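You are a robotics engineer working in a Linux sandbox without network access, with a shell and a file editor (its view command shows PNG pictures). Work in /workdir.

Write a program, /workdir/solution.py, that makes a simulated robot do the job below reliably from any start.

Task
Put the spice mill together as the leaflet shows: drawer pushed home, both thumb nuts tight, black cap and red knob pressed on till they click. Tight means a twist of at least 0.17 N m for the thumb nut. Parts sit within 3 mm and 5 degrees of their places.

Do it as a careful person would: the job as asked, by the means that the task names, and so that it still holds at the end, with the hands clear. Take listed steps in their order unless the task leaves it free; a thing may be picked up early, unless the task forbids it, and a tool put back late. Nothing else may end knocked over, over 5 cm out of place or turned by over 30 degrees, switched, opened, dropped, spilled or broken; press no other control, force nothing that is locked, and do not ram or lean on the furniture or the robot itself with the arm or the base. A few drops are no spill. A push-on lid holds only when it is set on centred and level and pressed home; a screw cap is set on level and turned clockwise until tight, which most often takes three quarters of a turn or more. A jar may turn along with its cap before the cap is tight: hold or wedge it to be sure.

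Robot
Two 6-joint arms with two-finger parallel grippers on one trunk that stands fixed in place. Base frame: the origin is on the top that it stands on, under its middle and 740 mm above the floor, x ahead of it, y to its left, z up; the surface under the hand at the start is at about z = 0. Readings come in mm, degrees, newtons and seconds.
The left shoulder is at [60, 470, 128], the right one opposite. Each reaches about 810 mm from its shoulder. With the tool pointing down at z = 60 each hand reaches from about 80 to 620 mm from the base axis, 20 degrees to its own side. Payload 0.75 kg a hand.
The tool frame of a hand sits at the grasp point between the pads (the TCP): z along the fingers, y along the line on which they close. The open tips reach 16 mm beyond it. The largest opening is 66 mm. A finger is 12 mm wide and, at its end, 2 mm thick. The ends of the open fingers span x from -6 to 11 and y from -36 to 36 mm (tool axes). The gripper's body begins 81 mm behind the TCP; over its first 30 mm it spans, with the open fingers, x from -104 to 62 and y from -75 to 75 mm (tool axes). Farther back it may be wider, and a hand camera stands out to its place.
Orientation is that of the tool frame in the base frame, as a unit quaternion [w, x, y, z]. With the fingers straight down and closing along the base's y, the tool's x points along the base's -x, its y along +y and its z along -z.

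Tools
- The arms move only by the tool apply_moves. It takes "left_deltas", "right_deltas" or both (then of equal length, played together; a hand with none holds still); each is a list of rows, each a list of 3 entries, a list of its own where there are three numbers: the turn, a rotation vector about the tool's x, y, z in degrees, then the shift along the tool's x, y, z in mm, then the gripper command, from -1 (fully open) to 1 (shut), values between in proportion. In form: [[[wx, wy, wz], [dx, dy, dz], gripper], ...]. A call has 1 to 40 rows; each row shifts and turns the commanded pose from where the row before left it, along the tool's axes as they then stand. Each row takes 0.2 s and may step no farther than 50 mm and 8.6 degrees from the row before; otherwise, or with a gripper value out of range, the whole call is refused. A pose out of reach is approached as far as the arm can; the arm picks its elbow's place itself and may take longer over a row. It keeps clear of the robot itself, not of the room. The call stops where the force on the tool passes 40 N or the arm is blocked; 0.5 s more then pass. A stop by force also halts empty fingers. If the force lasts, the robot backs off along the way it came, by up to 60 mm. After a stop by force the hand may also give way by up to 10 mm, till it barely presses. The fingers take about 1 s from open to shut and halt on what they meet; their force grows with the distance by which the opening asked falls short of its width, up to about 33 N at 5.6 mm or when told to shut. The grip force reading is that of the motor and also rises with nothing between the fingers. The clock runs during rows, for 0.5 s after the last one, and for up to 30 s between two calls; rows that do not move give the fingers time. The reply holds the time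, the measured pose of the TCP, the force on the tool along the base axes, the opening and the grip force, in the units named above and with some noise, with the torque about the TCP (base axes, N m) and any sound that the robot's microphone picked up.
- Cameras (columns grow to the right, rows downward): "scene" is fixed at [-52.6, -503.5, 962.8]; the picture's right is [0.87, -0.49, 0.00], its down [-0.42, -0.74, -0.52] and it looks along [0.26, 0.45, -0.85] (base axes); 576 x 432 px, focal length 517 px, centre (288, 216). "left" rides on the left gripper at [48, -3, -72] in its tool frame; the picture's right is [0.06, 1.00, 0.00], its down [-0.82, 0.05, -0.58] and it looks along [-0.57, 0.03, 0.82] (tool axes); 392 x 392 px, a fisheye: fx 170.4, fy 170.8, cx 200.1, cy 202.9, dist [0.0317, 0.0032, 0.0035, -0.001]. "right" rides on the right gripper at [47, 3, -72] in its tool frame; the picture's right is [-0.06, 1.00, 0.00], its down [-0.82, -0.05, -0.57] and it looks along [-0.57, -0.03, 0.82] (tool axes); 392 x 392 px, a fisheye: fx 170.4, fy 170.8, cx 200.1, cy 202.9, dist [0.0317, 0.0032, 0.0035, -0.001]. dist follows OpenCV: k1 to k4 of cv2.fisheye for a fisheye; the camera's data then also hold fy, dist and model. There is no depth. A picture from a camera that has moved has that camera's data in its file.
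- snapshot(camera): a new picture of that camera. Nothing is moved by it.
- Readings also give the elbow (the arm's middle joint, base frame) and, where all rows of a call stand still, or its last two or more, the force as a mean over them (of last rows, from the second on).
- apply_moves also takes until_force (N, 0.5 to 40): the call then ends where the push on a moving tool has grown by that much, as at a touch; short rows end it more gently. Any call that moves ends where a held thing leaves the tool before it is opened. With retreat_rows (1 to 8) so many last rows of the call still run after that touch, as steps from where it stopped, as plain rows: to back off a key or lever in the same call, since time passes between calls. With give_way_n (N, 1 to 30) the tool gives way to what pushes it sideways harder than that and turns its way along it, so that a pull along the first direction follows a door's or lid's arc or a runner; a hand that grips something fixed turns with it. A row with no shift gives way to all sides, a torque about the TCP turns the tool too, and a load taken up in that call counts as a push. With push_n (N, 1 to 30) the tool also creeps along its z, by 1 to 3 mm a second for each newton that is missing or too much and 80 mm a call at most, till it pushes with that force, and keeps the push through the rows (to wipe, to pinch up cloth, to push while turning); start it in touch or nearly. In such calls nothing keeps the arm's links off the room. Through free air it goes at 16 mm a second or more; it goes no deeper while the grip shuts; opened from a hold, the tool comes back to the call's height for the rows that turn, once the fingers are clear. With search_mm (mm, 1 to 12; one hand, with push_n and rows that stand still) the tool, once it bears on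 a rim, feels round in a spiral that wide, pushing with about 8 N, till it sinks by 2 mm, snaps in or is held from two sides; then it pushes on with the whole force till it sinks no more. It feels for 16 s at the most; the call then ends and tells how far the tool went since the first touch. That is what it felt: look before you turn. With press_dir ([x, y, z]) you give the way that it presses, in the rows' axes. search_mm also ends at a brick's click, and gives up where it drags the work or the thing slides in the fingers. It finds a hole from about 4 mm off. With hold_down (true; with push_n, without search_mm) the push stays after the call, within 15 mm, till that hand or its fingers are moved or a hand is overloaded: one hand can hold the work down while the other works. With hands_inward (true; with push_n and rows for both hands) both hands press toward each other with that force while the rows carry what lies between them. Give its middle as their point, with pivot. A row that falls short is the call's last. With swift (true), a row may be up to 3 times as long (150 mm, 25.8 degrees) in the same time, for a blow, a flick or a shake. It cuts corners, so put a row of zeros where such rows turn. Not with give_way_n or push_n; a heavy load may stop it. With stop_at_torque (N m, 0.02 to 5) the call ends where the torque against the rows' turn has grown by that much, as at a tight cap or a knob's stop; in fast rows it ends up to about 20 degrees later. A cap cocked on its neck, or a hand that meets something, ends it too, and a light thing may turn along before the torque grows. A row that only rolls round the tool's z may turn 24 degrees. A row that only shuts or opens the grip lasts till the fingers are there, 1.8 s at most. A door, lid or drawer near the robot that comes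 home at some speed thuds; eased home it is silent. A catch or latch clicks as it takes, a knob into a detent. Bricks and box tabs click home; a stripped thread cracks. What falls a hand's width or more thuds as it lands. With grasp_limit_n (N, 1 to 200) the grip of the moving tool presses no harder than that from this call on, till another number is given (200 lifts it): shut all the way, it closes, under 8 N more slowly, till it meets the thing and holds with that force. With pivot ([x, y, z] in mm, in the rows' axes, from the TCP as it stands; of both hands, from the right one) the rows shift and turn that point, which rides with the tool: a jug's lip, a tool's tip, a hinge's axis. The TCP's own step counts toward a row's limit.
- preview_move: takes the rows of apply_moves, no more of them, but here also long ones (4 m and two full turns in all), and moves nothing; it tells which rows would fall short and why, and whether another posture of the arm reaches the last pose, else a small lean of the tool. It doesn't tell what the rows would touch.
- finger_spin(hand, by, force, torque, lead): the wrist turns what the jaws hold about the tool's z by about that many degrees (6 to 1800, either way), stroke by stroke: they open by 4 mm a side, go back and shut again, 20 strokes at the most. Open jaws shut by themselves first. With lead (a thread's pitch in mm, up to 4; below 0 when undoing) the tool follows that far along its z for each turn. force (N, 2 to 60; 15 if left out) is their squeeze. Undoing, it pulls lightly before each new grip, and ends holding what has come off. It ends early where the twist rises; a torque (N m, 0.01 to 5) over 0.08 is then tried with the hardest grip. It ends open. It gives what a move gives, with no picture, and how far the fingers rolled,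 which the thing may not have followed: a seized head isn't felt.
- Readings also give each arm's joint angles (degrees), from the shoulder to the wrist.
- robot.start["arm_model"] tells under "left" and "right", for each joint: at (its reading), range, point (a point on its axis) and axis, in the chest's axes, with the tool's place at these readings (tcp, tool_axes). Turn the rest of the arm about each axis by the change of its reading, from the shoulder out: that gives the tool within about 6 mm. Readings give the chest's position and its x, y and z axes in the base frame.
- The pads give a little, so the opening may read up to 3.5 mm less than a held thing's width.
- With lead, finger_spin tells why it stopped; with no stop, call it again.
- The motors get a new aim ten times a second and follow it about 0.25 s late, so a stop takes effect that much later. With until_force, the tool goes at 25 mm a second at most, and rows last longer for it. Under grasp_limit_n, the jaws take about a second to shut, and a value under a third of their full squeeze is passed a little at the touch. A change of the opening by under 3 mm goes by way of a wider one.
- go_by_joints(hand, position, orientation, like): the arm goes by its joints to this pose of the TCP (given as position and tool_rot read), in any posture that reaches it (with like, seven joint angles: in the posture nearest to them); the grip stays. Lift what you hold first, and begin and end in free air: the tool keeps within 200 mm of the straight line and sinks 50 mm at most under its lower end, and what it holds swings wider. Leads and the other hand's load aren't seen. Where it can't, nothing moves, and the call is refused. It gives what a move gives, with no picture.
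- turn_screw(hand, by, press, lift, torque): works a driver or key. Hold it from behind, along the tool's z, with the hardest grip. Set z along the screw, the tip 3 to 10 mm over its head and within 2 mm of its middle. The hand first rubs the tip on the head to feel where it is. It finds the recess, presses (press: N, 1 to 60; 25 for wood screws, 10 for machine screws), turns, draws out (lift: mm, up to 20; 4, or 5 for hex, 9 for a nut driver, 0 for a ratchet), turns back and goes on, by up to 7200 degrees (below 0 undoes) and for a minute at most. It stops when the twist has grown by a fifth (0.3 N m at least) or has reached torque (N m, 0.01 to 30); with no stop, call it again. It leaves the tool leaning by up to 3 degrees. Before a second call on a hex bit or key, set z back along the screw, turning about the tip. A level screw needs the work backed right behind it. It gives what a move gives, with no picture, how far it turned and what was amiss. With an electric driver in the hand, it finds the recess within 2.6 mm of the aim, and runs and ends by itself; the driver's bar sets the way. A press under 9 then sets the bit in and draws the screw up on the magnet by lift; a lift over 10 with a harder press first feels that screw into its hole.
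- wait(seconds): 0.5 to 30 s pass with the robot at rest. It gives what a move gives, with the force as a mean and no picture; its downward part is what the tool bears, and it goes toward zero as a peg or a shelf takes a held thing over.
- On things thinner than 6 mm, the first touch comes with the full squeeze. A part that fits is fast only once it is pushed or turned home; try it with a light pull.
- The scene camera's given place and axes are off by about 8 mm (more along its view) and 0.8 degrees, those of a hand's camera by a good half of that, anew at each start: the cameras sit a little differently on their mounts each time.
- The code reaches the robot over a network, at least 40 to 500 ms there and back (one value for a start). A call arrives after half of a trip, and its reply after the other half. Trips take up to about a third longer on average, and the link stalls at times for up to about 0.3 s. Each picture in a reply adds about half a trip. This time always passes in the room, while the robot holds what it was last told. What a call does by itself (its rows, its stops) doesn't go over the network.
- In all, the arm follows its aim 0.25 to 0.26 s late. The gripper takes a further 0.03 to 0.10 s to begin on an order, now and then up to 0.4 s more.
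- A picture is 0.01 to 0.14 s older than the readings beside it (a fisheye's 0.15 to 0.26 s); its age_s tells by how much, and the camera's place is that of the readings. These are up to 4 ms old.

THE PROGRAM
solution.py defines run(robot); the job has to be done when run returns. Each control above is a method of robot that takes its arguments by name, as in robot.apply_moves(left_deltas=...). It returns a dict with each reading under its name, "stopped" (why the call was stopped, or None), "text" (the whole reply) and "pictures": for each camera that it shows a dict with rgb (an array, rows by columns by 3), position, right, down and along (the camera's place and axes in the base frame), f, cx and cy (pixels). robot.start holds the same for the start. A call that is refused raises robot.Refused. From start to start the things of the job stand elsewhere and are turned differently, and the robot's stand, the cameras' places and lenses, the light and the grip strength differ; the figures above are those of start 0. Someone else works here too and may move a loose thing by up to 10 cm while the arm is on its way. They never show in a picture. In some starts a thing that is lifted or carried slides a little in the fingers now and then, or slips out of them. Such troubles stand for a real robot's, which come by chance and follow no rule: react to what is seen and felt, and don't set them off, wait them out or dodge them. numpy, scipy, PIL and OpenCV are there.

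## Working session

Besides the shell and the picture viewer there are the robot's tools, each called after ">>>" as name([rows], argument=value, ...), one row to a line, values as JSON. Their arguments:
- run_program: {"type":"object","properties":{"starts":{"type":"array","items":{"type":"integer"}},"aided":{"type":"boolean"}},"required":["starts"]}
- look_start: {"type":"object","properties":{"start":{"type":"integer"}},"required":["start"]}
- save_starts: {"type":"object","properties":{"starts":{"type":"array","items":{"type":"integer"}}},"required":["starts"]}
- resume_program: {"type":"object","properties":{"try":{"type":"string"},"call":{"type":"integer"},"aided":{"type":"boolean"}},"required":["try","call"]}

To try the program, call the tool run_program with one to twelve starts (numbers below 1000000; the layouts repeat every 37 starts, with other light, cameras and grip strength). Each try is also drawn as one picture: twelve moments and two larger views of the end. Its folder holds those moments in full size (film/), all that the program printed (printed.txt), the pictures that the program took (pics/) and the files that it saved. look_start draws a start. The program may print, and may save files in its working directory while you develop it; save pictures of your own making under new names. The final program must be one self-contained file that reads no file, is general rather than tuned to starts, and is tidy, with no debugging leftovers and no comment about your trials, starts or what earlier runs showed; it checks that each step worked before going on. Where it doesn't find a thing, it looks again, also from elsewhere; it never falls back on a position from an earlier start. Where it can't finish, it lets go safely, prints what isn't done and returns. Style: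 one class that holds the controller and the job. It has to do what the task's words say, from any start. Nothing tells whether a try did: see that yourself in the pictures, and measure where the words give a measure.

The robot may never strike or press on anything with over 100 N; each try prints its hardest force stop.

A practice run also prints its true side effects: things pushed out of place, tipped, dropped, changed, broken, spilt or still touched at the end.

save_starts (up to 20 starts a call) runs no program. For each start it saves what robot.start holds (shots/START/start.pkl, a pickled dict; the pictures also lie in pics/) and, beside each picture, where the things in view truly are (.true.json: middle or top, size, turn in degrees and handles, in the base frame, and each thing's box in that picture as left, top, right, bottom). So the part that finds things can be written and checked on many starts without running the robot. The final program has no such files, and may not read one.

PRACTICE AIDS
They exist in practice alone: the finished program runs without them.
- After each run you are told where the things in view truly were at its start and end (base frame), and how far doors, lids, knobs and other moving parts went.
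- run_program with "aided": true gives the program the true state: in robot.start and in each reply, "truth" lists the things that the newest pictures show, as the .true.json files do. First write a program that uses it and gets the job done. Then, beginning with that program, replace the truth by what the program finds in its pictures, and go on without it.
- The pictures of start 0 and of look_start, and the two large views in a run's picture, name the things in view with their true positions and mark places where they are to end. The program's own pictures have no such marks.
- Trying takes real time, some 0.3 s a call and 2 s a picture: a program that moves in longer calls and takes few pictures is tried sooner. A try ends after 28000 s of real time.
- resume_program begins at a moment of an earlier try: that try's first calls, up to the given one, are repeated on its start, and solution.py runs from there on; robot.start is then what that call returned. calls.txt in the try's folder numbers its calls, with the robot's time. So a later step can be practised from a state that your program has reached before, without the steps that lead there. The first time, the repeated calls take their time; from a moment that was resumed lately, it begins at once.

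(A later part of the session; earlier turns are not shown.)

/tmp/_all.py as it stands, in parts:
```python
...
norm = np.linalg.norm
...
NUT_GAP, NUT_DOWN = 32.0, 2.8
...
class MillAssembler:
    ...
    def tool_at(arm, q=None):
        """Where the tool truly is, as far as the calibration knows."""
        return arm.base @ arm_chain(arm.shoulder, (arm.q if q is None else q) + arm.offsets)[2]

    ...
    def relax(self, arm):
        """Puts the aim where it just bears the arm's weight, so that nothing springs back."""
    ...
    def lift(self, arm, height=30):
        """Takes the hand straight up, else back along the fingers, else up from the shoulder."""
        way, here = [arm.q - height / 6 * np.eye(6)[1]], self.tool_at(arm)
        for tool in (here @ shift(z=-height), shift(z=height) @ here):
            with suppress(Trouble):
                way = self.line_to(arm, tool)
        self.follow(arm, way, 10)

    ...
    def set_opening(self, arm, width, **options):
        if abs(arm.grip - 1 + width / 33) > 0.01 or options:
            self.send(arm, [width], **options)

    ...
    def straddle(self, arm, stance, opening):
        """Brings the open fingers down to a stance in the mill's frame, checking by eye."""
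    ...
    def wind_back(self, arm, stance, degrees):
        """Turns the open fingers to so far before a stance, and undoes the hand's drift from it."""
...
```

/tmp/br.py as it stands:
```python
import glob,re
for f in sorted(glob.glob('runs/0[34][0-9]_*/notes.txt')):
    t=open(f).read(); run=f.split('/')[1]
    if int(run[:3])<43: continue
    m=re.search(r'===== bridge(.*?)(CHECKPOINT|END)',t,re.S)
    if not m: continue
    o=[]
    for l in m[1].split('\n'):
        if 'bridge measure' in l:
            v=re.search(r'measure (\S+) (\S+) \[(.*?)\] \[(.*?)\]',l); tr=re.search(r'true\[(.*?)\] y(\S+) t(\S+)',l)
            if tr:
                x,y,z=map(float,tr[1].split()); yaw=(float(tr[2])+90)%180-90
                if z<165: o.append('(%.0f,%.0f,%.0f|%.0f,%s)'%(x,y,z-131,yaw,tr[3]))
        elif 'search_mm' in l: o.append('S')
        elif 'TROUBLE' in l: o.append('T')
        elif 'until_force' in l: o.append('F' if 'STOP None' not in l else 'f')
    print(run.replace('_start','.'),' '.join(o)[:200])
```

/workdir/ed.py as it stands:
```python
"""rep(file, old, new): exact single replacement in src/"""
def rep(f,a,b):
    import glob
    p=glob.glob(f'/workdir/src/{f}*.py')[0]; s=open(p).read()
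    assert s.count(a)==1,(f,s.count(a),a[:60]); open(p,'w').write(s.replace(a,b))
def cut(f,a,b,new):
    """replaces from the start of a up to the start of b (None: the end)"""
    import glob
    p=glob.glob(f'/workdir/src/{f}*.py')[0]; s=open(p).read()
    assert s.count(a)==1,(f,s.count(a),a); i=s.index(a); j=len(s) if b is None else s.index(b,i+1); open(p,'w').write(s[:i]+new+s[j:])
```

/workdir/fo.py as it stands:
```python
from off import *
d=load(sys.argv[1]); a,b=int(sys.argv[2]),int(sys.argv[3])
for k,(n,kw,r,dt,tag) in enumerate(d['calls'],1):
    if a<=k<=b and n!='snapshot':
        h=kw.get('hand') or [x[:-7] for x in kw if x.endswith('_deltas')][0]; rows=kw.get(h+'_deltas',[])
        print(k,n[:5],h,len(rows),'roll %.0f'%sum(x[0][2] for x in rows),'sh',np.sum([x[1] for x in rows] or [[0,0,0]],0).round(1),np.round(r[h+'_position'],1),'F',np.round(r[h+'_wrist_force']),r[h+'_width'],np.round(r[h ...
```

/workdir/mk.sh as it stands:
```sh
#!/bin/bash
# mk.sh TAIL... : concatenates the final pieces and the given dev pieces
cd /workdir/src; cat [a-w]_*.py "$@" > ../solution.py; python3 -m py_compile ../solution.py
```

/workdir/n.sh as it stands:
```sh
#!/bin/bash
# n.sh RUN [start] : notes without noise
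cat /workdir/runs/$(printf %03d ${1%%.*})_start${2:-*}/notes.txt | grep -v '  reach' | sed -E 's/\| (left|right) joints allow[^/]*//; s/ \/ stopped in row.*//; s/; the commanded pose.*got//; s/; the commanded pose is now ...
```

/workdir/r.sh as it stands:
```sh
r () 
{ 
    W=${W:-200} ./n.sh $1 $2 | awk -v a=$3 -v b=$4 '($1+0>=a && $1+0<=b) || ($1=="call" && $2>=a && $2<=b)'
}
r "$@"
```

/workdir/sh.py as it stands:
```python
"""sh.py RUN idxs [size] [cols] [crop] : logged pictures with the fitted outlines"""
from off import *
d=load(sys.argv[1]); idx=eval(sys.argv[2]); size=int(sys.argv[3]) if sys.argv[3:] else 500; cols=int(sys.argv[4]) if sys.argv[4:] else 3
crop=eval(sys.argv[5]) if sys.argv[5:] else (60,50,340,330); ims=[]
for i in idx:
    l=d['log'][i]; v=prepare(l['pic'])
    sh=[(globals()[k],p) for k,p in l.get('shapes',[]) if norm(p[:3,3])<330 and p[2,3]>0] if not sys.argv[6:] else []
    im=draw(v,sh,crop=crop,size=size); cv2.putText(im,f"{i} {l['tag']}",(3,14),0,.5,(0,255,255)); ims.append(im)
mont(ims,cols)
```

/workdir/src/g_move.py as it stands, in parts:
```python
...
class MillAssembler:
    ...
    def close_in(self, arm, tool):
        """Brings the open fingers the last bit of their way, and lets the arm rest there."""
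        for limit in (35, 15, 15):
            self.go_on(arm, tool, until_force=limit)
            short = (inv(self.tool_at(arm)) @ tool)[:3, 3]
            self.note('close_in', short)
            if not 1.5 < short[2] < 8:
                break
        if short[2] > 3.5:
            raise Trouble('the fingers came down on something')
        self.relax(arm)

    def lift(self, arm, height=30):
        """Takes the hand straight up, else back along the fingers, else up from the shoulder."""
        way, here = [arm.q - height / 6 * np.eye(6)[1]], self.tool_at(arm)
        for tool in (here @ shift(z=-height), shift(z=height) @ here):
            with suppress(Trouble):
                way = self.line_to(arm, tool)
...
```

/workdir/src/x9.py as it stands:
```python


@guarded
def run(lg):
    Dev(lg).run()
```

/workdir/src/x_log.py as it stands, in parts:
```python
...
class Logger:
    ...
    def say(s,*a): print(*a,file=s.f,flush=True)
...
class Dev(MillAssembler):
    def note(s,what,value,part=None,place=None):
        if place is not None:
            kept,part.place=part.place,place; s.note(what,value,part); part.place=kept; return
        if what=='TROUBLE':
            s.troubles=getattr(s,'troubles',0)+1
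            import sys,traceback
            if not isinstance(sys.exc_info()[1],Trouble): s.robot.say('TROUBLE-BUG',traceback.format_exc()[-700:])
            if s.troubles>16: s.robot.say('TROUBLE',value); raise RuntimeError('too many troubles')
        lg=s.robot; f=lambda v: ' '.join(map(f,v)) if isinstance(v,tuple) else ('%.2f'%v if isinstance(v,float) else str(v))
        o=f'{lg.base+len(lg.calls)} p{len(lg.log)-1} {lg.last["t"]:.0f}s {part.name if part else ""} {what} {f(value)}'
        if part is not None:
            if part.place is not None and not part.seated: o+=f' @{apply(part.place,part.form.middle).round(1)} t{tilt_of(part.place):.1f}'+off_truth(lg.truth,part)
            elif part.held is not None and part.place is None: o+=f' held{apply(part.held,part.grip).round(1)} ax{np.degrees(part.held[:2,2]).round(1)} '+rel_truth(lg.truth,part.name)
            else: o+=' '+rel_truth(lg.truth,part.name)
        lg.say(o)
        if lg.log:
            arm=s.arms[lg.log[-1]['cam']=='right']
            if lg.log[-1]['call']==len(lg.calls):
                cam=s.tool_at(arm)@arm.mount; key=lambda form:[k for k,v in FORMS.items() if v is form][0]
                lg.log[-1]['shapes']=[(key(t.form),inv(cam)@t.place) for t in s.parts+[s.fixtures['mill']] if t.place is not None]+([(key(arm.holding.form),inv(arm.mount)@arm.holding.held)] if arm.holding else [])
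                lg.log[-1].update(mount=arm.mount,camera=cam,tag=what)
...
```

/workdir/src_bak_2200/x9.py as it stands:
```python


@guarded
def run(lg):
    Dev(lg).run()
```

>>> run_program(starts=[37,38,40,43,46,47], aided=true)

```text
start 37: the program ran to its end; ended at 1604 s after 936 calls; force stops 0; side effects: none; picture: runs/044_start37/film.png
truly, at the start (base frame, mm): spice mill body middle [285.0, 80.0, 74.0], turned -90.0 degrees; mill drawer middle [398.0, 452.0, 35.0], turned -89.0 degrees; ring burr middle [203.0, 471.0, 30.0], turned 139.0 degrees; burr spindle middle [365.0, 300.0, 67.0], turned -90.0 degrees; copper hopper middle [393.0, 205.0, 23.0], turned -131.0 degrees; mill bridge middle [305.0, 413.0, 29.0], turned -90.0 degrees; spacer collar middle [334.0, -34.0, 9.0], turned -78.0 degrees; mill crank middle [187.0, -205.0, 21.0], turned 46.0 degrees; thumb nut middle [148.0, 27.0, 7.0], turned -177.0 degrees; thumb nut middle [210.0, -335.0, 7.0], turned -109.0 degrees; spindle cap middle [381.0, -36.0, 8.0], turned -38.0 degrees; crank knob middle [415.0, -173.0, 18.0], turned -148.0 degrees; spice mill leaflet middle [557.0, 169.0, 133.0], turned -91.0 degrees; mill works board middle [290.0, 370.0, 12.0], turned -90.0 degrees; mill crank board middle [266.0, -180.0, 5.0], turned -98.0 degrees
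truly, at the end (base frame, mm): spice mill body middle [285.0, 80.0, 74.0], turned -90.0 degrees; mill drawer middle [297.0, 80.0, 33.0], turned -90.0 degrees; ring burr middle [313.0, 80.0, 80.0], turned 90.0 degrees; burr spindle middle [312.0, 80.0, 117.0], turned -89.0 degrees; copper hopper middle [313.0, 80.0, 104.0], turned 164.0 degrees; mill bridge middle [313.0, 79.0, 131.0], turned -89.0 degrees; spacer collar middle [313.0, 80.0, 144.0], turned -152.0 degrees; mill crank middle [312.0, 45.0, 162.0], turned -89.0 degrees; thumb nut middle [313.0, 122.0, 142.0], turned 133.0 degrees; thumb nut middle [313.0, 38.0, 142.0], turned 93.0 degrees; spindle cap middle [312.0, 79.0, 176.0], turned -35.0 degrees; crank knob middle [313.0, 9.0, 172.0], turned -161.0 degrees; mill works board middle [290.0, 370.0, 12.0], turned -90.0 degrees; label feeder middle [221.0, 670.0, 38.0], turned -90.0 degrees; mill crank board middle [266.0, -180.0, 5.0], turned -98.0 degrees
The spice mill is put together.

start 38: the program ran to its end; ended at 1406 s after 752 calls; force stops 0; side effects: none; picture: runs/044_start38/film.png
truly, at the start (base frame, mm): spice mill body middle [286.0, 80.0, 74.0], turned 94.0 degrees; mill drawer middle [138.0, 248.0, 26.0], turned -143.0 degrees; ring burr middle [297.0, 216.0, 13.0], turned -125.0 degrees; burr spindle middle [365.0, 300.0, 67.0], turned -90.0 degrees; copper hopper middle [404.0, 440.0, 40.0], turned -131.0 degrees; mill bridge middle [305.0, 413.0, 29.0], turned -90.0 degrees; spacer collar middle [324.0, -323.0, 19.0], turned 37.0 degrees; mill crank middle [407.0, -194.0, 11.0], turned 81.0 degrees; thumb nut middle [246.0, -276.0, 17.0], turned -117.0 degrees; thumb nut middle [431.0, -288.0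, 7.0], turned -7.0 degrees; spindle cap middle [163.0, -231.0, 8.0], turned 121.0 degrees; crank knob middle [169.0, -150.0, 18.0], turned -22.0 degrees; spice mill leaflet middle [541.0, 93.0, 133.0], turned -85.0 degrees; mill crank board middle [292.0, -225.0, 5.0], turned -90.0 degrees; mill works board middle [290.0, 370.0, 12.0], turned -90.0 degrees
truly, at the end (base frame, mm): spice mill body middle [286.0, 80.0, 74.0], turned 94.0 degrees; mill drawer middle [275.0, 79.0, 33.0], turned 94.0 degrees; ring burr middle [259.0, 77.0, 80.0], turned -176.0 degrees; burr spindle middle [259.0, 78.0, 117.0], turned -88.0 degrees; copper hopper middle [259.0, 77.0, 104.0], turned -43.0 degrees; mill bridge middle [259.0, 78.0, 131.0], turned -86.0 degrees; spacer collar middle [259.0, 78.0, 144.0], turned -20.0 degrees; mill crank middle [257.0, 113.0, 161.0], turned 95.0 degrees; thumb nut middle [256.0, 120.0, 142.0], turned -169.0 degrees; thumb nut middle [262.0, 36.0, 142.0], turned -1.0 degrees; spindle cap middle [259.0, 79.0, 176.0], turned -148.0 degrees; crank knob middle [254.0, 150.0, 171.0], turned 117.0 degrees; mill works board middle [290.0, 370.0, 12.0], turned -90.0 degrees; shipping label middle [195.0, 670.0, 75.0], turned -90.0 degrees; label feeder middle [221.0, 670.0, 38.0], turned -90.0 degrees; mill crank board middle [292.0, -225.0, 5.0], turned -90.0 degrees
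The spice mill is put together.

start 40: the program ran to its end; ended at 1149 s after 734 calls; force stops 0; side effects: none; picture: runs/044_start40/film.png
truly, at the start (base frame, mm): spice mill body middle [335.0, 35.0, 74.0], turned 151.0 degrees; mill drawer middle [205.0, 299.0, 35.0], turned -117.0 degrees; ring burr middle [493.0, 428.0, 13.0], turned -117.0 degrees; burr spindle middle [350.0, 216.0, 67.0], turned -95.0 degrees; copper hopper middle [228.0, 449.0, 23.0], turned -2.0 degrees; mill bridge middle [300.0, 334.0, 29.0], turned -95.0 degrees; spacer collar middle [180.0, -135.0, 9.0], turned -168.0 degrees; mill crank middle [444.0, -324.0, 17.0], turned -22.0 degrees; thumb nut middle [336.0, -221.0, 17.0], turned -152.0 degrees; thumb nut middle [272.0, -390.0, 7.0], turned -161.0 degrees; spindle cap middle [312.0, -133.0, 8.0], turned -166.0 degrees; crank knob middle [200.0, -175.0, 18.0], turned 9.0 degrees; mill crank board middle [340.0, -260.0, 5.0], turned -90.0 degrees; spice mill leaflet middle [595.0, 123.0, 133.0], turned -87.0 degrees; mill works board middle [281.0, 293.0, 12.0], turned -95.0 degrees
truly, at the end (base frame, mm): spice mill body middle [335.0, 35.0, 74.0], turned 150.0 degrees; mill drawer middle [331.0, 25.0, 33.0], turned 150.0 degrees; ring burr middle [322.0, 11.0, 80.0], turned 60.0 degrees; burr spindle middle [321.0, 10.0, 117.0], turned -120.0 degrees; copper hopper middle [321.0, 11.0, 104.0], turned -167.0 degrees; mill bridge middle [322.0, 10.0, 131.0], turned 150.0 degrees; spacer collar middle [321.0, 11.0, 145.0], turned 171.0 degrees; mill crank middle [292.0, 28.0, 161.0], turned 149.0 degrees; thumb nut middle [358.0, -10.0, 142.0], turned -78.0 degrees; thumb nut middle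 [285.0, 32.0, 142.0], turned -33.0 degrees; spindle cap middle [321.0, 10.0, 176.0], turned -135.0 degrees; crank knob middle [260.0, 47.0, 172.0], turned -175.0 degrees; label feeder middle [271.0, 620.0, 38.0], turned -90.0 degrees; mill works board middle [281.0, 293.0, 12.0], turned -95.0 degrees; mill crank board middle [340.0, -260.0, 5.0], turned -90.0 degrees
The spice mill is put together.

start 43: the program ran to its end; ended at 1123 s after 716 calls; force stops 0; side effects: none; picture: runs/044_start43/film.png
truly, at the start (base frame, mm): spice mill body middle [268.0, 10.0, 74.0], turned -10.0 degrees; mill drawer middle [304.0, 167.0, 18.0], turned 93.0 degrees; ring burr middle [178.0, 347.0, 13.0], turned -34.0 degrees; burr spindle middle [415.0, 250.0, 67.0], turned -90.0 degrees; copper hopper middle [440.0, 166.0, 23.0], turned -178.0 degrees; mill bridge middle [355.0, 363.0, 29.0], turned -90.0 degrees; spacer collar middle [474.0, -119.0, 9.0], turned 177.0 degrees; mill crank middle [290.0, -194.0, 21.0], turned -103.0 degrees; thumb nut middle [467.0, -199.0, 7.0], turned -145.0 degrees; thumb nut middle [340.0, -420.0, 7.0], turned 24.0 degrees; spindle cap middle [380.0, -111.0, 8.0], turned 80.0 degrees; crank knob middle [433.0, -342.0, 18.0], turned -149.0 degrees; mill crank board middle [314.0, -250.0, 5.0], turned -84.0 degrees; spice mill leaflet middle [617.0, 144.0, 133.0], turned -89.0 degrees; mill works board middle [340.0, 320.0, 12.0], turned -90.0 degrees
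truly, at the end (base frame, mm): spice mill body middle [270.0, 12.0, 74.0], turned -9.0 degrees; mill drawer middle [272.0, 23.0, 33.0], turned -8.0 degrees; ring burr middle [275.0, 39.0, 80.0], turned -9.0 degrees; burr spindle middle [275.0, 39.0, 117.0], turned 81.0 degrees; copper hopper middle [275.0, 38.0, 104.0], turned 18.0 degrees; mill bridge middle [275.0, 39.0, 131.0], turned -9.0 degrees; spacer collar middle [276.0, 39.0, 145.0], turned 84.0 degrees; mill crank middle [310.0, 34.0, 161.0], turned -9.0 degrees; thumb nut middle [316.0, 33.0, 142.0], turned 38.0 degrees; thumb nut middle [233.0, 45.0, 142.0], turned -175.0 degrees; spindle cap middle [277.0, 39.0, 176.0], turned 121.0 degrees; crank knob middle [346.0, 28.0, 171.0], turned -26.0 degrees; mill works board middle [340.0, 320.0, 12.0], turned -90.0 degrees; mill crank board middle [314.0, -250.0, 5.0], turned -84.0 degrees
The spice mill is put together.

start 46: the program ran to its end; ended at 1367 s after 888 calls; force stops 1, the hardest at 40 N; side effects: none; picture: runs/044_start46/film.png
truly, at the start (base frame, mm): spice mill body middle [397.0, 42.0, 74.0], turned -87.0 degrees; mill drawer middle [231.0, 181.0, 35.0], turned -174.0 degrees; ring burr middle [391.0, 472.0, 13.0], turned 1.0 degrees; burr spindle middle [401.0, 230.0, 67.0], turned -87.0 degrees; copper hopper middle [486.0, 340.0, 26.0], turned 100.0 degrees; mill bridge middle [335.0, 339.0, 29.0], turned -87.0 degrees; spacer collar middle [219.0, -366.0, 9.0], turned -164.0 degrees; mill crank middle [354.0, -100.0, 11.0], turned -90.0 degrees; thumb nut middle [192.0, -225.0, 7.0], turned 13.0 degrees; thumb nut middle [448.0, -371.0, 7.0], turned -143.0 degrees; spindle cap middle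 [210.0, -145.0, 8.0], turned -103.0 degrees; crank knob middle [225.0, -306.0, 18.0], turned 72.0 degrees; mill crank board middle [340.0, -260.0, 5.0], turned -90.0 degrees; spice mill leaflet middle [618.0, 117.0, 133.0], turned -90.0 degrees; mill works board middle [322.0, 296.0, 12.0], turned -87.0 degrees
truly, at the end (base frame, mm): spice mill body middle [398.0, 42.0, 74.0], turned -86.0 degrees; mill drawer middle [409.0, 42.0, 33.0], turned -87.0 degrees; ring burr middle [425.0, 43.0, 80.0], turned -176.0 degrees; burr spindle middle [424.0, 43.0, 117.0], turned 95.0 degrees; copper hopper middle [426.0, 43.0, 104.0], turned 140.0 degrees; mill bridge middle [425.0, 43.0, 131.0], turned -86.0 degrees; spacer collar middle [424.0, 43.0, 144.0], turned 92.0 degrees; mill crank middle [427.0, 7.0, 161.0], turned -86.0 degrees; thumb nut middle [422.0, 86.0, 142.0], turned 14.0 degrees; thumb nut middle [428.0, 2.0, 142.0], turned -158.0 degrees; spindle cap middle [424.0, 42.0, 176.0], turned -42.0 degrees; crank knob middle [429.0, -29.0, 171.0], turned -89.0 degrees; shipping label middle [245.0, 620.0, 75.0], turned -90.0 degrees; label feeder middle [271.0, 620.0, 38.0], turned -90.0 degrees; mill works board middle [322.0, 296.0, 12.0], turned -87.0 degrees; mill crank board middle [340.0, -260.0, 5.0], turned -90.0 degrees
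The spice mill is put together.

start 47: the program ran to its end; ended at 1563 s after 811 calls; force stops 0; side effects: none; picture: runs/044_start47/film.png
truly, at the start (base frame, mm): spice mill body middle [331.0, 18.0, 74.0], turned 179.0 degrees; mill drawer middle [212.0, 182.0, 29.0], turned -158.0 degrees; ring burr middle [206.0, 309.0, 21.0], turned 50.0 degrees; burr spindle middle [415.0, 239.0, 67.0], turned -90.0 degrees; copper hopper middle [337.0, 231.0, 40.0], turned 138.0 degrees; mill bridge middle [354.0, 352.0, 29.0], turned -90.0 degrees; mill crank middle [349.0, -402.0, 11.0], turned 151.0 degrees; thumb nut middle [449.0, -139.0, 7.0], turned 164.0 degrees; thumb nut middle [326.0, -120.0, 12.0], turned -166.0 degrees; spindle cap middle [198.0, 2.0, 8.0], turned 162.0 degrees; crank knob middle [142.0, -246.0, 18.0], turned -70.0 degrees; mill crank board middle [319.0, -243.0, 5.0], turned -84.0 degrees; mill works board middle [339.0, 309.0, 12.0], turned -90.0 degrees; spice mill leaflet middle [606.0, 36.0, 133.0], turned -87.0 degrees
truly, at the end (base frame, mm): spice mill body middle [332.0, 16.0, 74.0], turned 178.0 degrees; mill drawer middle [331.0, 4.0, 33.0], turned 177.0 degrees; ring burr middle [332.0, -12.0, 80.0], turned -93.0 degrees; burr spindle middle [332.0, -11.0, 117.0], turned 177.0 degrees; copper hopper middle [331.0, -12.0, 104.0], turned -35.0 degrees; mill bridge middle [332.0, -12.0, 131.0], turned 179.0 degrees; spacer collar middle [332.0, -11.0, 144.0], turned -18.0 degrees; mill crank middle [297.0, -9.0, 161.0], turned 176.0 degrees; thumb nut middle [289.0, -10.0, 142.0], turned -46.0 degrees; thumb nut middle [373.0, -13.0, 142.0], turned 104.0 degrees; spindle cap middle [332.0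, -11.0, 176.0], turned -133.0 degrees; crank knob middle [261.0, -7.0, 172.0], turned 163.0 degrees; shipping label middle [245.0, 620.0, 75.0], turned -90.0 degrees; label feeder middle [271.0, 620.0, 38.0], turned -90.0 degrees; mill works board middle [339.0, 309.0, 12.0], turned -90.0 degrees; mill crank board middle [319.0, -243.0, 5.0], turned -83.0 degrees
truly, parts that move: second window handle turns from 0 (shut) to 90 (open) degrees: 0 at the start, 0 to 0 on the way, 0 at the end
The spice mill is put together.
```

```bash
cd /workdir; cat > t.sh <<'EOF'
#!/bin/bash
# t.sh RUN : troubles, hard stops and nut stops of each start
for d in runs/$(printf %03d $1)_start*; do s=${d##*start}; echo "--- $s $(grep -o 'END t [0-9]*' $d/notes.txt) MB$(grep END $d/notes.txt | sed 's/.*MB//') searches $(grep -c search_mm $d/notes.txt) hard strokes $(awk '/===== /{if(n)printf "%d/%d ",k,n; n=k=0} /stroke 48/{n++; if(/True/)k++}' $d/notes.txt)"; W=130 ./n.sh $1 $s | grep -E "TROUBLE|passed its limit|thud|crack|Traceback"; done
EOF
chmod +x t.sh; ./t.sh 44; sed -i 's/<43/<44/' /tmp/br.py; python3 /tmp/br.py
```

```text
--- 37 END t 1604 MB 504 searches 9 hard strokes 3/3 3/6 
340 p108 559s TROUBLE the thumb nut is no longer there
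798 p199 1375s TROUBLE the red knob has turned in the fingers
--- 38 END t 1405 MB 482 searches 1 hard strokes 3/5 3/6 
280 p88 520s TROUBLE the thumb nut is no longer there
--- 40 END t 1149 MB 482 searches 5 hard strokes 3/3 3/5 
--- 43 END t 1123 MB 482 searches 3 hard strokes 3/5 3/6 
--- 46 END t 1367 MB 1235 searches 1 hard strokes 3/5 3/20 
129 p52 227s TROUBLE the drawer does not go into its slot
 call 601 {} STOP r4: the force on the tool passed its limit at 40 N (the readings are from after the stop) / stops so far: 1, the
--- 47 END t 1562 MB 482 searches 2 hard strokes 3/5 3/5 
044.37 f f (-1,0,1|0,1)
044.38 f F (-0,-0,1|0,1)
044.40 f f (-0,-0,1|0,0)
044.43 f f (1,1,1|0,0)
044.46 f f (1,-0,2|0,0)
044.47 f f (-0,0,1|0,1)
```

```bash
cd /workdir; W=150 bash r.sh 44 46 570 640 | grep -v recentre; python3 fo.py 44.46 596 606; W=200 bash r.sh 44 37 770 800; W=170 bash r.sh 44 46 108 150
```

```text
574 p150 868s thumb nut inspect 0.54 [ 0.66 -0.9 5.03 -0.02 -0.11 0.04] true[-42.2 -0.5 142. ] y100 t0 true[ 42. -0.4 146. ] y-120 t0
576 p150 872s stroke 120.00 False 25.00 [ 0.29 -1.77 0.49]
581 p150 880s stroke 120.00 False 23.70 [ 0.36 -1.3 -1.05]
584 p150 887s stroke 120.00 False 23.60 [ 1.09 -1.4 -2.92]
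588 p150 895s stroke 120.00 False 23.80 [-0.03 -2.4 1.1 ]
 call 593 {'stop_at_torque': 0.12, 'grasp_limit_n': 12} STOP r7: the held thing left the tool
593 p150 903s stroke 120.00 True 12.20 [ -2.59 -14.4 -10.81]
599 p151 910s thumb nut inspect 0.45 [ 0.24 -0.16 1.91 -0.14 -1.07 0. ] true[-42.2 -0.5 142. ] y100 t0 true[ 42. -0.4 145. ] y-15 t0
 call 601 {} STOP r4: the force on the tool passed its limit at 40 N (the readings are from after the stop) / stops so far: 1, the hardest at 40 N
 call 604 {'stop_at_torque': 0.25, 'grasp_limit_n': 200} / stops so far: 1, the hardest at 40 N
604 p151 920s stroke 48 False 0.00 [ -6.12 4.41 -10.95]
610 p152 926s thumb nut inspect 0.53 [ 0.59 -0.8 3.13 -0.53 -0.16 0.08] true[-42.2 -0.5 142. ] y100 t0 true[ 42. -0.4 145. ] y-27 t0
 call 615 {'stop_at_torque': 0.25, 'grasp_limit_n': 200} / stops so far: 1, the hardest at 40 N
615 p152 937s stroke 48 False 22.60 [ 1.81 0.17 -1.54]
 call 618 {'stop_at_torque': 0.25, 'grasp_limit_n': 200} / stops so far: 1, the hardest at 40 N
618 p152 946s stroke 48 False 22.90 [-0.2 -0.58 -0.69]
 call 620 {'stop_at_torque': 0.25, 'grasp_limit_n': 200} / stops so far: 1, the hardest at 40 N
620 p152 953s stroke 48 False 22.70 [-1.4 -1.23 -0.06]
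 call 622 {'stop_at_torque': 0.25, 'grasp_limit_n': 200} / stops so far: 1, the hardest at 40 N
622 p152 960s stroke 48 False 22.70 [-0.87 -1.04 1.93]
 call 624 {'stop_at_torque': 0.25, 'grasp_limit_n': 200} / stops so far: 1, the hardest at 40 N
624 p152 968s stroke 48 False 22.40 [ 0.14 -0.35 2.05]
 call 626 {'stop_at_torque': 0.25, 'grasp_limit_n': 200} / stops so far: 1, the hardest at 40 N
626 p152 975s stroke 48 False 22.80 [-0.85 -0.51 -1.34]
 call 628 {'stop_at_torque': 0.25, 'grasp_limit_n': 200} / stops so far: 1, the hardest at 40 N
628 p152 982s stroke 48 False 22.60 [-1.43 -1.37 -0. ]
632 p153 986s thumb nut inspect 0.49 [ 0.44 -0.6 2.12 -0.3 -0.5 0.08] true[-42.2 -0.5 142. ] y100 t0 true[ 42. -0.4 144. ] y4 t0
 call 634 {'stop_at_torque': 0.25, 'grasp_limit_n': 200} / stops so far: 1, the hardest at 40 N
634 p153 993s stroke 48 False 22.50 [-1.11 -1.08 -2.96]
 call 636 {'stop_at_torque': 0.25, 'grasp_limit_n': 200} / stops so far: 1, the hardest at 40 N
636 p153 1000s stroke 48 False 22.30 [-0.86 -1.16 -5.3 ]
596 apply right 4 roll -1 sh [ 5.6 10.1 17.4] [436.1   1.9 173.9] F [ 6.  5. 16.] 31.9 [51 42 38  2 82  0]
597 apply right 3 roll -0 sh [ 5.3  9.9 10.5] [435.9   2.  173.7] F [ 4. -0. 15.] 31.6 [51 42 38  2 82  0]
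598 apply right 3 roll -1 sh [ 4.   9.7 10.3] [435.8   2.1 173.5] F [ -3. -12.  14.] 31.2 [51 42 38  2 82  0]
600 apply right 3 roll -24 sh [0. 0. 0.] [434.8   7.6 175.3] F [ 5. -0. 18.] 30.7 [ 51  42  37   2  81 -23]
601 apply right 4 roll -1 sh [ 2.  10.6 11.8] [434.7   7.  176.7] F [-6. -7. -3.] 29.9 [ 51  42  38   2  81 -24]
602 apply right 3 roll -1 sh [ 2.8 11.3 10.7] [430.2   7.3 175.4] F [ -6. -11.   2.] 31.4 [ 51  42  37   3  82 -24]
603 apply right 3 roll -1 sh [ 1.6  4.  10.6] [430.1   7.7 175.2] F [ -8. -13.  11.] 31.4 [ 52  42  38   2  81 -24]
604 apply right 18 roll 48 sh [0. 0. 0.] [423.5  14.9 173.9] F [ 4.  5. 16.] 0.0 [52 42 38  3 81 23]
605 go_by right 0 roll 0 sh [0 0 0] [422.9  14.7 177.8] F [ -6. -10.  -5.] 0.0 [52 42 38  3 81 23]
606 apply right 2 roll -24 sh [0. 0. 0.] [422.3  15.8 175.3] F [3. 3. 1.] 32.0 [52 42 38  3 80  0]
776 p195 1346s red knob measure 0.31 0.26 [0.53 2.47 2.46] [0.41 0.97 1.64] held[ 4.1 -0.2 8.1] ax[8.9 0. ] true[ 68. -1.5 187. ] y127 t4
786 p196 1358s red knob measure 0.34 0.25 [0.61 3.21 1.96] [-0.21 0.17 2.06] held[ 4.2 -0. 8.2] ax[8.8 0.1] true[ 68. -2.5 187. ] y126 t3
793 p197 1366s red knob measure 0.37 0.26 [0.5 0.24 2.14] [-0.07 0.27 0.06] held[ 4. -0.1 8.3] ax[8.8 0.1] true[ 68. -5.5 187. ] y124 t3
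795 p198 1369s red knob measure 0.34 0.25 [ 0.93 3.65 16.28] [ 0.28 2.16 -1.72] held[ 4.4 -0.3 8.2] ax[9.3 0.1] true[ 68. -3.5 185. ] y125 t6
 call 796 {'push_n': 8, 'search_mm': 3} STOP r2: it sank and bears again, or is held from two sides / the right tool went since the first touch: [6.7, -1.2, -10.9]
798 p199 1375s wide 0.15 0.33 0.41
798 p199 1375s red knob measure 0.33 0.26 [ 7.58 -5.72 11.23] [-38.81 -10.52 0.13] held[ 4.6 -0.4 8.8] ax[44.3 -1.9] true[ 70. 0.5 178. ] y135 t38
798 p199 1375s TROUBLE the red knob has turned in the fingers
108 p46 205s drawer check 0.40 @[228. 179.8 36. ] t0.1 err[-3. -1. 1.] T0 y-0
109 p46 206s drawer shut 55.10 @[228. 179.8 36. ] t0.1 err[-3. -1. 1.] T0 y-0
111 p47 208s drawer held 0.40 held[ 1.9 -0. 10. ] ax[-9.6 -0.8] 
113 p48 212s drawer measure 0.45 0.46 [ 0.04 -14.65 35.47] [-0.14 -0.04 -0.2 ] held[2.1 0.1 9.8] ax[-9.8 -0.7] true[ -0. -123.6 71. ] y0 t2
117 p49 216s drawer measure 0.39 0.50 [ 0.11 -1.64 0.43] [ 0.11 -0.2 -0.23] held[2.1 0.1 9.8] ax[-9.8 -0.7] true[ -0.3 -110.6 35. ] y0 t2
121 p50 220s drawer measure 0.38 0.51 [-0.32 0.09 -0.22] [-0.07 0.14 -0.44] held[2.1 0.1 9.8] ax[-9.8 -0.6] true[ 0.7 -109.6 35. ] y0 t2
123 p51 222s drawer measure 0.41 0.51 [ 2.12 -11.94 -1.2 ] [0.57 0.19 0.8 ] held[2.3 0.1 9.6] ax[-8.4 -0.4] true[ 1.9 -105.7 33. ] y1 t0
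125 p52 223s drawer measure 0.40 0.52 [ 1.51 -11.54 -1.05] [0.6 0.35 0.34] held[2.4 0.2 9.4] ax[-7.1 -0.3] true[ 1.6 -104.8 33. ] y0 t0
129 p52 227s TROUBLE the drawer does not go into its slot
133 p53 231s drawer measure 0.48 0.46 [ -1.49 -12.28 34.16] [ 0.45 -0.25 -0.04] held[2.3 0.1 9.5] ax[-7. -0.] true[ -1.6 -121.6 70. ] y0 t1
137 p54 235s drawer measure 0.40 0.51 [-0.67 -1.09 0.88] [-0.09 -0.23 -0.35] held[2.4 0.2 9.5] ax[-7.1 -0.1] true[ -0.8 -110.6 35. ] y0 t2
139 p55 237s drawer measure 0.40 0.50 [ 1.2 -11.49 -0.78] [0.22 0.34 0.23] held[2.5 0.1 9.4] ax[-6.2 0.1] true[ -0.7 -94.6 34. ] y0 t1
141 p56 238s drawer measure 0.37 0.54 [ 0.6 10.35 0.61] [ 0.82 -0.21 0.01] held[2.6 0.1 9.2] ax[-6.3 -0. ] true[ 1.1 -83.7 35. ] y0 t0
143 p57 240s drawer measure 0.35 0.52 [-0.43 1.74 0.57] [-0.06 -0.1 0.18] held[2.6 0. 9.1] ax[-6.3 -0.3] true[ -0.5 -63.6 34. ] y0 t1
147 p58 244s drawer inspect 0.44 [-0.88 0.31 0.67 -1.31 0.59 0.32] true[ -0.5 -63.6 33. ] y0 t0
147 p58 244s stance 0.49 left [-0. 0.17 -0.98] [-0. -0.98 -0.17]
```

```bash
cd /workdir; W=200 bash r.sh 44 37 735 776; grep -h " crank crank" runs/04[34]_*/notes.txt | sed -E 's/.*crank crank (\S+) (\S+) (\S+) true\[ *(\S+) +(\S+) .*\] y(\S+).*/\1 \2 \3 \4 \5 \6/' | awk '{e=$3-atan2($5,$4)*57.3; e2=$3-$6; printf "%.1f ", e2} END{print ""}'; python3 sh.py 044.37 190,194,195,197 480 2 "(30,10,370,350)"
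```

```text
736 p185 1266s crank measure 0.24 0.29 [-1.83 -0.61 3.63] [0.45 0.59 0.01] held[ 0.9 -0.4 10.2] ax[29.6 -0.4] true[ 34. 0.5 164. ] y0 t1
 call 737 {'push_n': 8, 'search_mm': 3} / the right tool went since the first touch: [-2.9, -0.1, -0.3]
739 p186 1285s crank measure 0.25 0.34 [-2.63 -2.62 3.12] [ 1.62 1.95 -0.34] held[ 0.7 -0.6 10.4] ax[29.6 -0.6] true[ 34. -1.5 163. ] y-1 t0
743 p187 1290s crank inspect 0.09 [-0.45 1.8 1.33 -0.02 0.53 -1. ] true[ 35. -1.5 161. ] y-1 t4
746 p188 1297s crank inspect 0.25 [-0.92 -1.2 2.27 0.47 -0.61 -3.39] true[ 35. -1.5 161. ] y-1 t4
750 p189 1306s crank crank 0.55 0.26 -2.70 true[ 35. -1.5 161. ] y-1 t4
750 p189 1306s plan 0.56 right True -10.00
754 p190 1315s red knob check 0.49 @[ 417.1 -179.1 17.9] t0.9 err[ 2. -6. -0.] T0
758 p191 1320s red knob check 0.43 @[ 417.5 -179. 19.1] t1.3 err[ 3. -6. 1.] T0
759 p191 1322s close_in [-0.2 0.1 0.41]
761 p192 1323s red knob check 0.41 @[ 417.8 -178.7 20.2] t1.8 err[ 3. -6. 2.] T0
762 p192 1325s red knob shut 23.20 @[ 417.8 -178.7 20.2] t1.8 err[ 3. -6. 2.] T0
764 p193 1326s red knob held 0.32 held[3.8 0.1 8.8] ax[ 9.3 -0.1] 
766 p194 1334s red knob measure 0.34 0.26 [ 2.88 5.31 29.34] [-0.89 1.21 -2.82] held[ 4.3 -0. 8. ] ax[ 9.1 -0.1] true[ 71. 2.5 194. ] y125 t5
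776 p195 1346s red knob measure 0.31 0.26 [0.53 2.47 2.46] [0.41 0.97 1.64] held[ 4.1 -0.2 8.1] ax[8.9 0. ] true[ 68. -1.5 187. ] y127 t4
1.9 0.8 0.2 0.7 0.8 -0.5 -0.3 -0.5 -1.8 -2.2 -1.1 -0.2 -0.6 0.6 -0.5 -0.6 -0.1 0.7 -0.5 -0.6 0.8 -1.7 -0.7 -2.1 -1.0 -1.0 1.2 0.3 -0.8 -1.5 -2.3 -0.2 0.0 0.5 -0.8 0.3 0.5 0.0 0.4 -0.1 1.2 -0.5 2.2 
```

View /workdir/v/a.png

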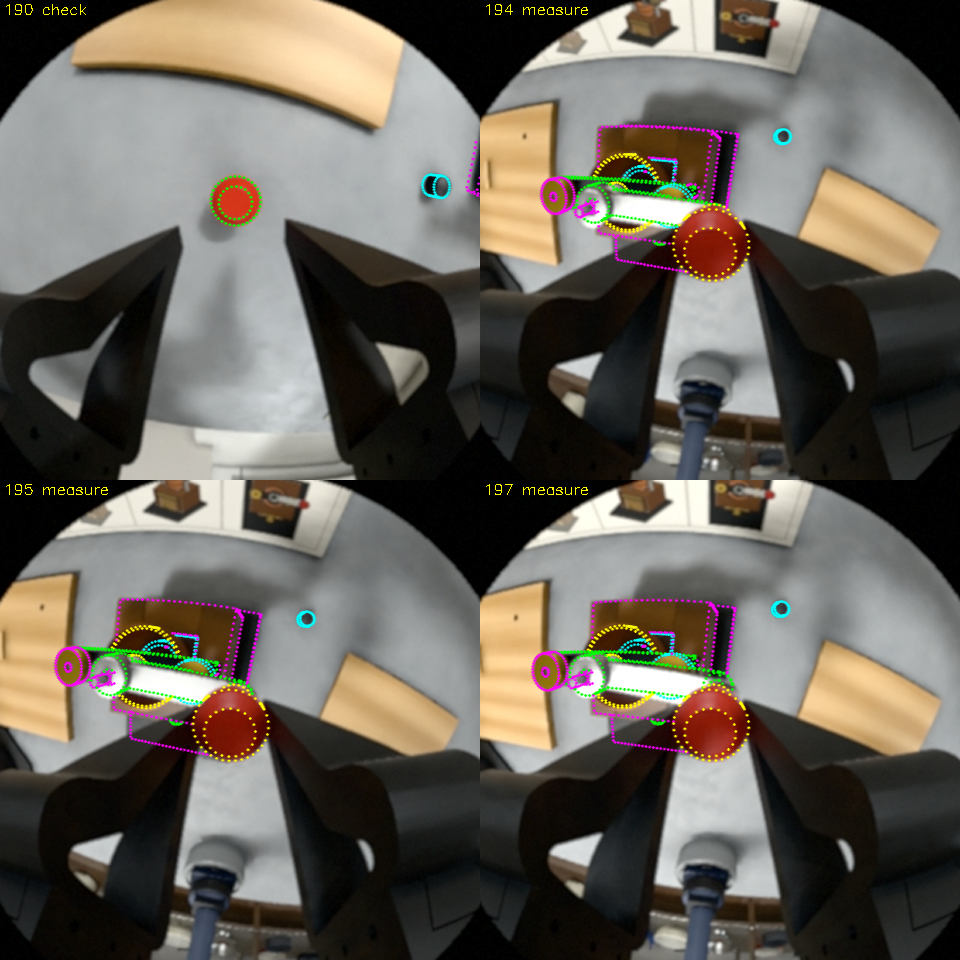

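```bash
cd /workdir; cat > /tmp/e.py <<'EOF'
from ed import *
rep('m_','''        self.relax(arm)
        self.wind_back(arm, stance, 0)
''','''        self.relax(arm)
        if norm((self.tool_at(arm) - self.fixtures['mill'].place @ stance)[:3, 3]) > 10:
            self.set_opening(arm, NUT_GAP)
            self.lift(arm, 25)
            self.straddle(arm, stance, NUT_GAP)
        self.wind_back(arm, stance, 0)
''')
rep('x_log','''        lg=s.robot; f=lambda''','''        mb=__import__('resource').getrusage(0).ru_maxrss//1024
        if mb>getattr(s,'mb',500)+60: s.mb=mb; s.robot.say('MEMORY',mb,what)
        lg=s.robot; f=lambda''')
EOF
PYTHONPATH=. python3 /tmp/e.py; ./mk.sh x_log.py x9.py; sed -i 's/Traceback"/Traceback|MEMORY"/' t.sh
```

```text
(no output)
```

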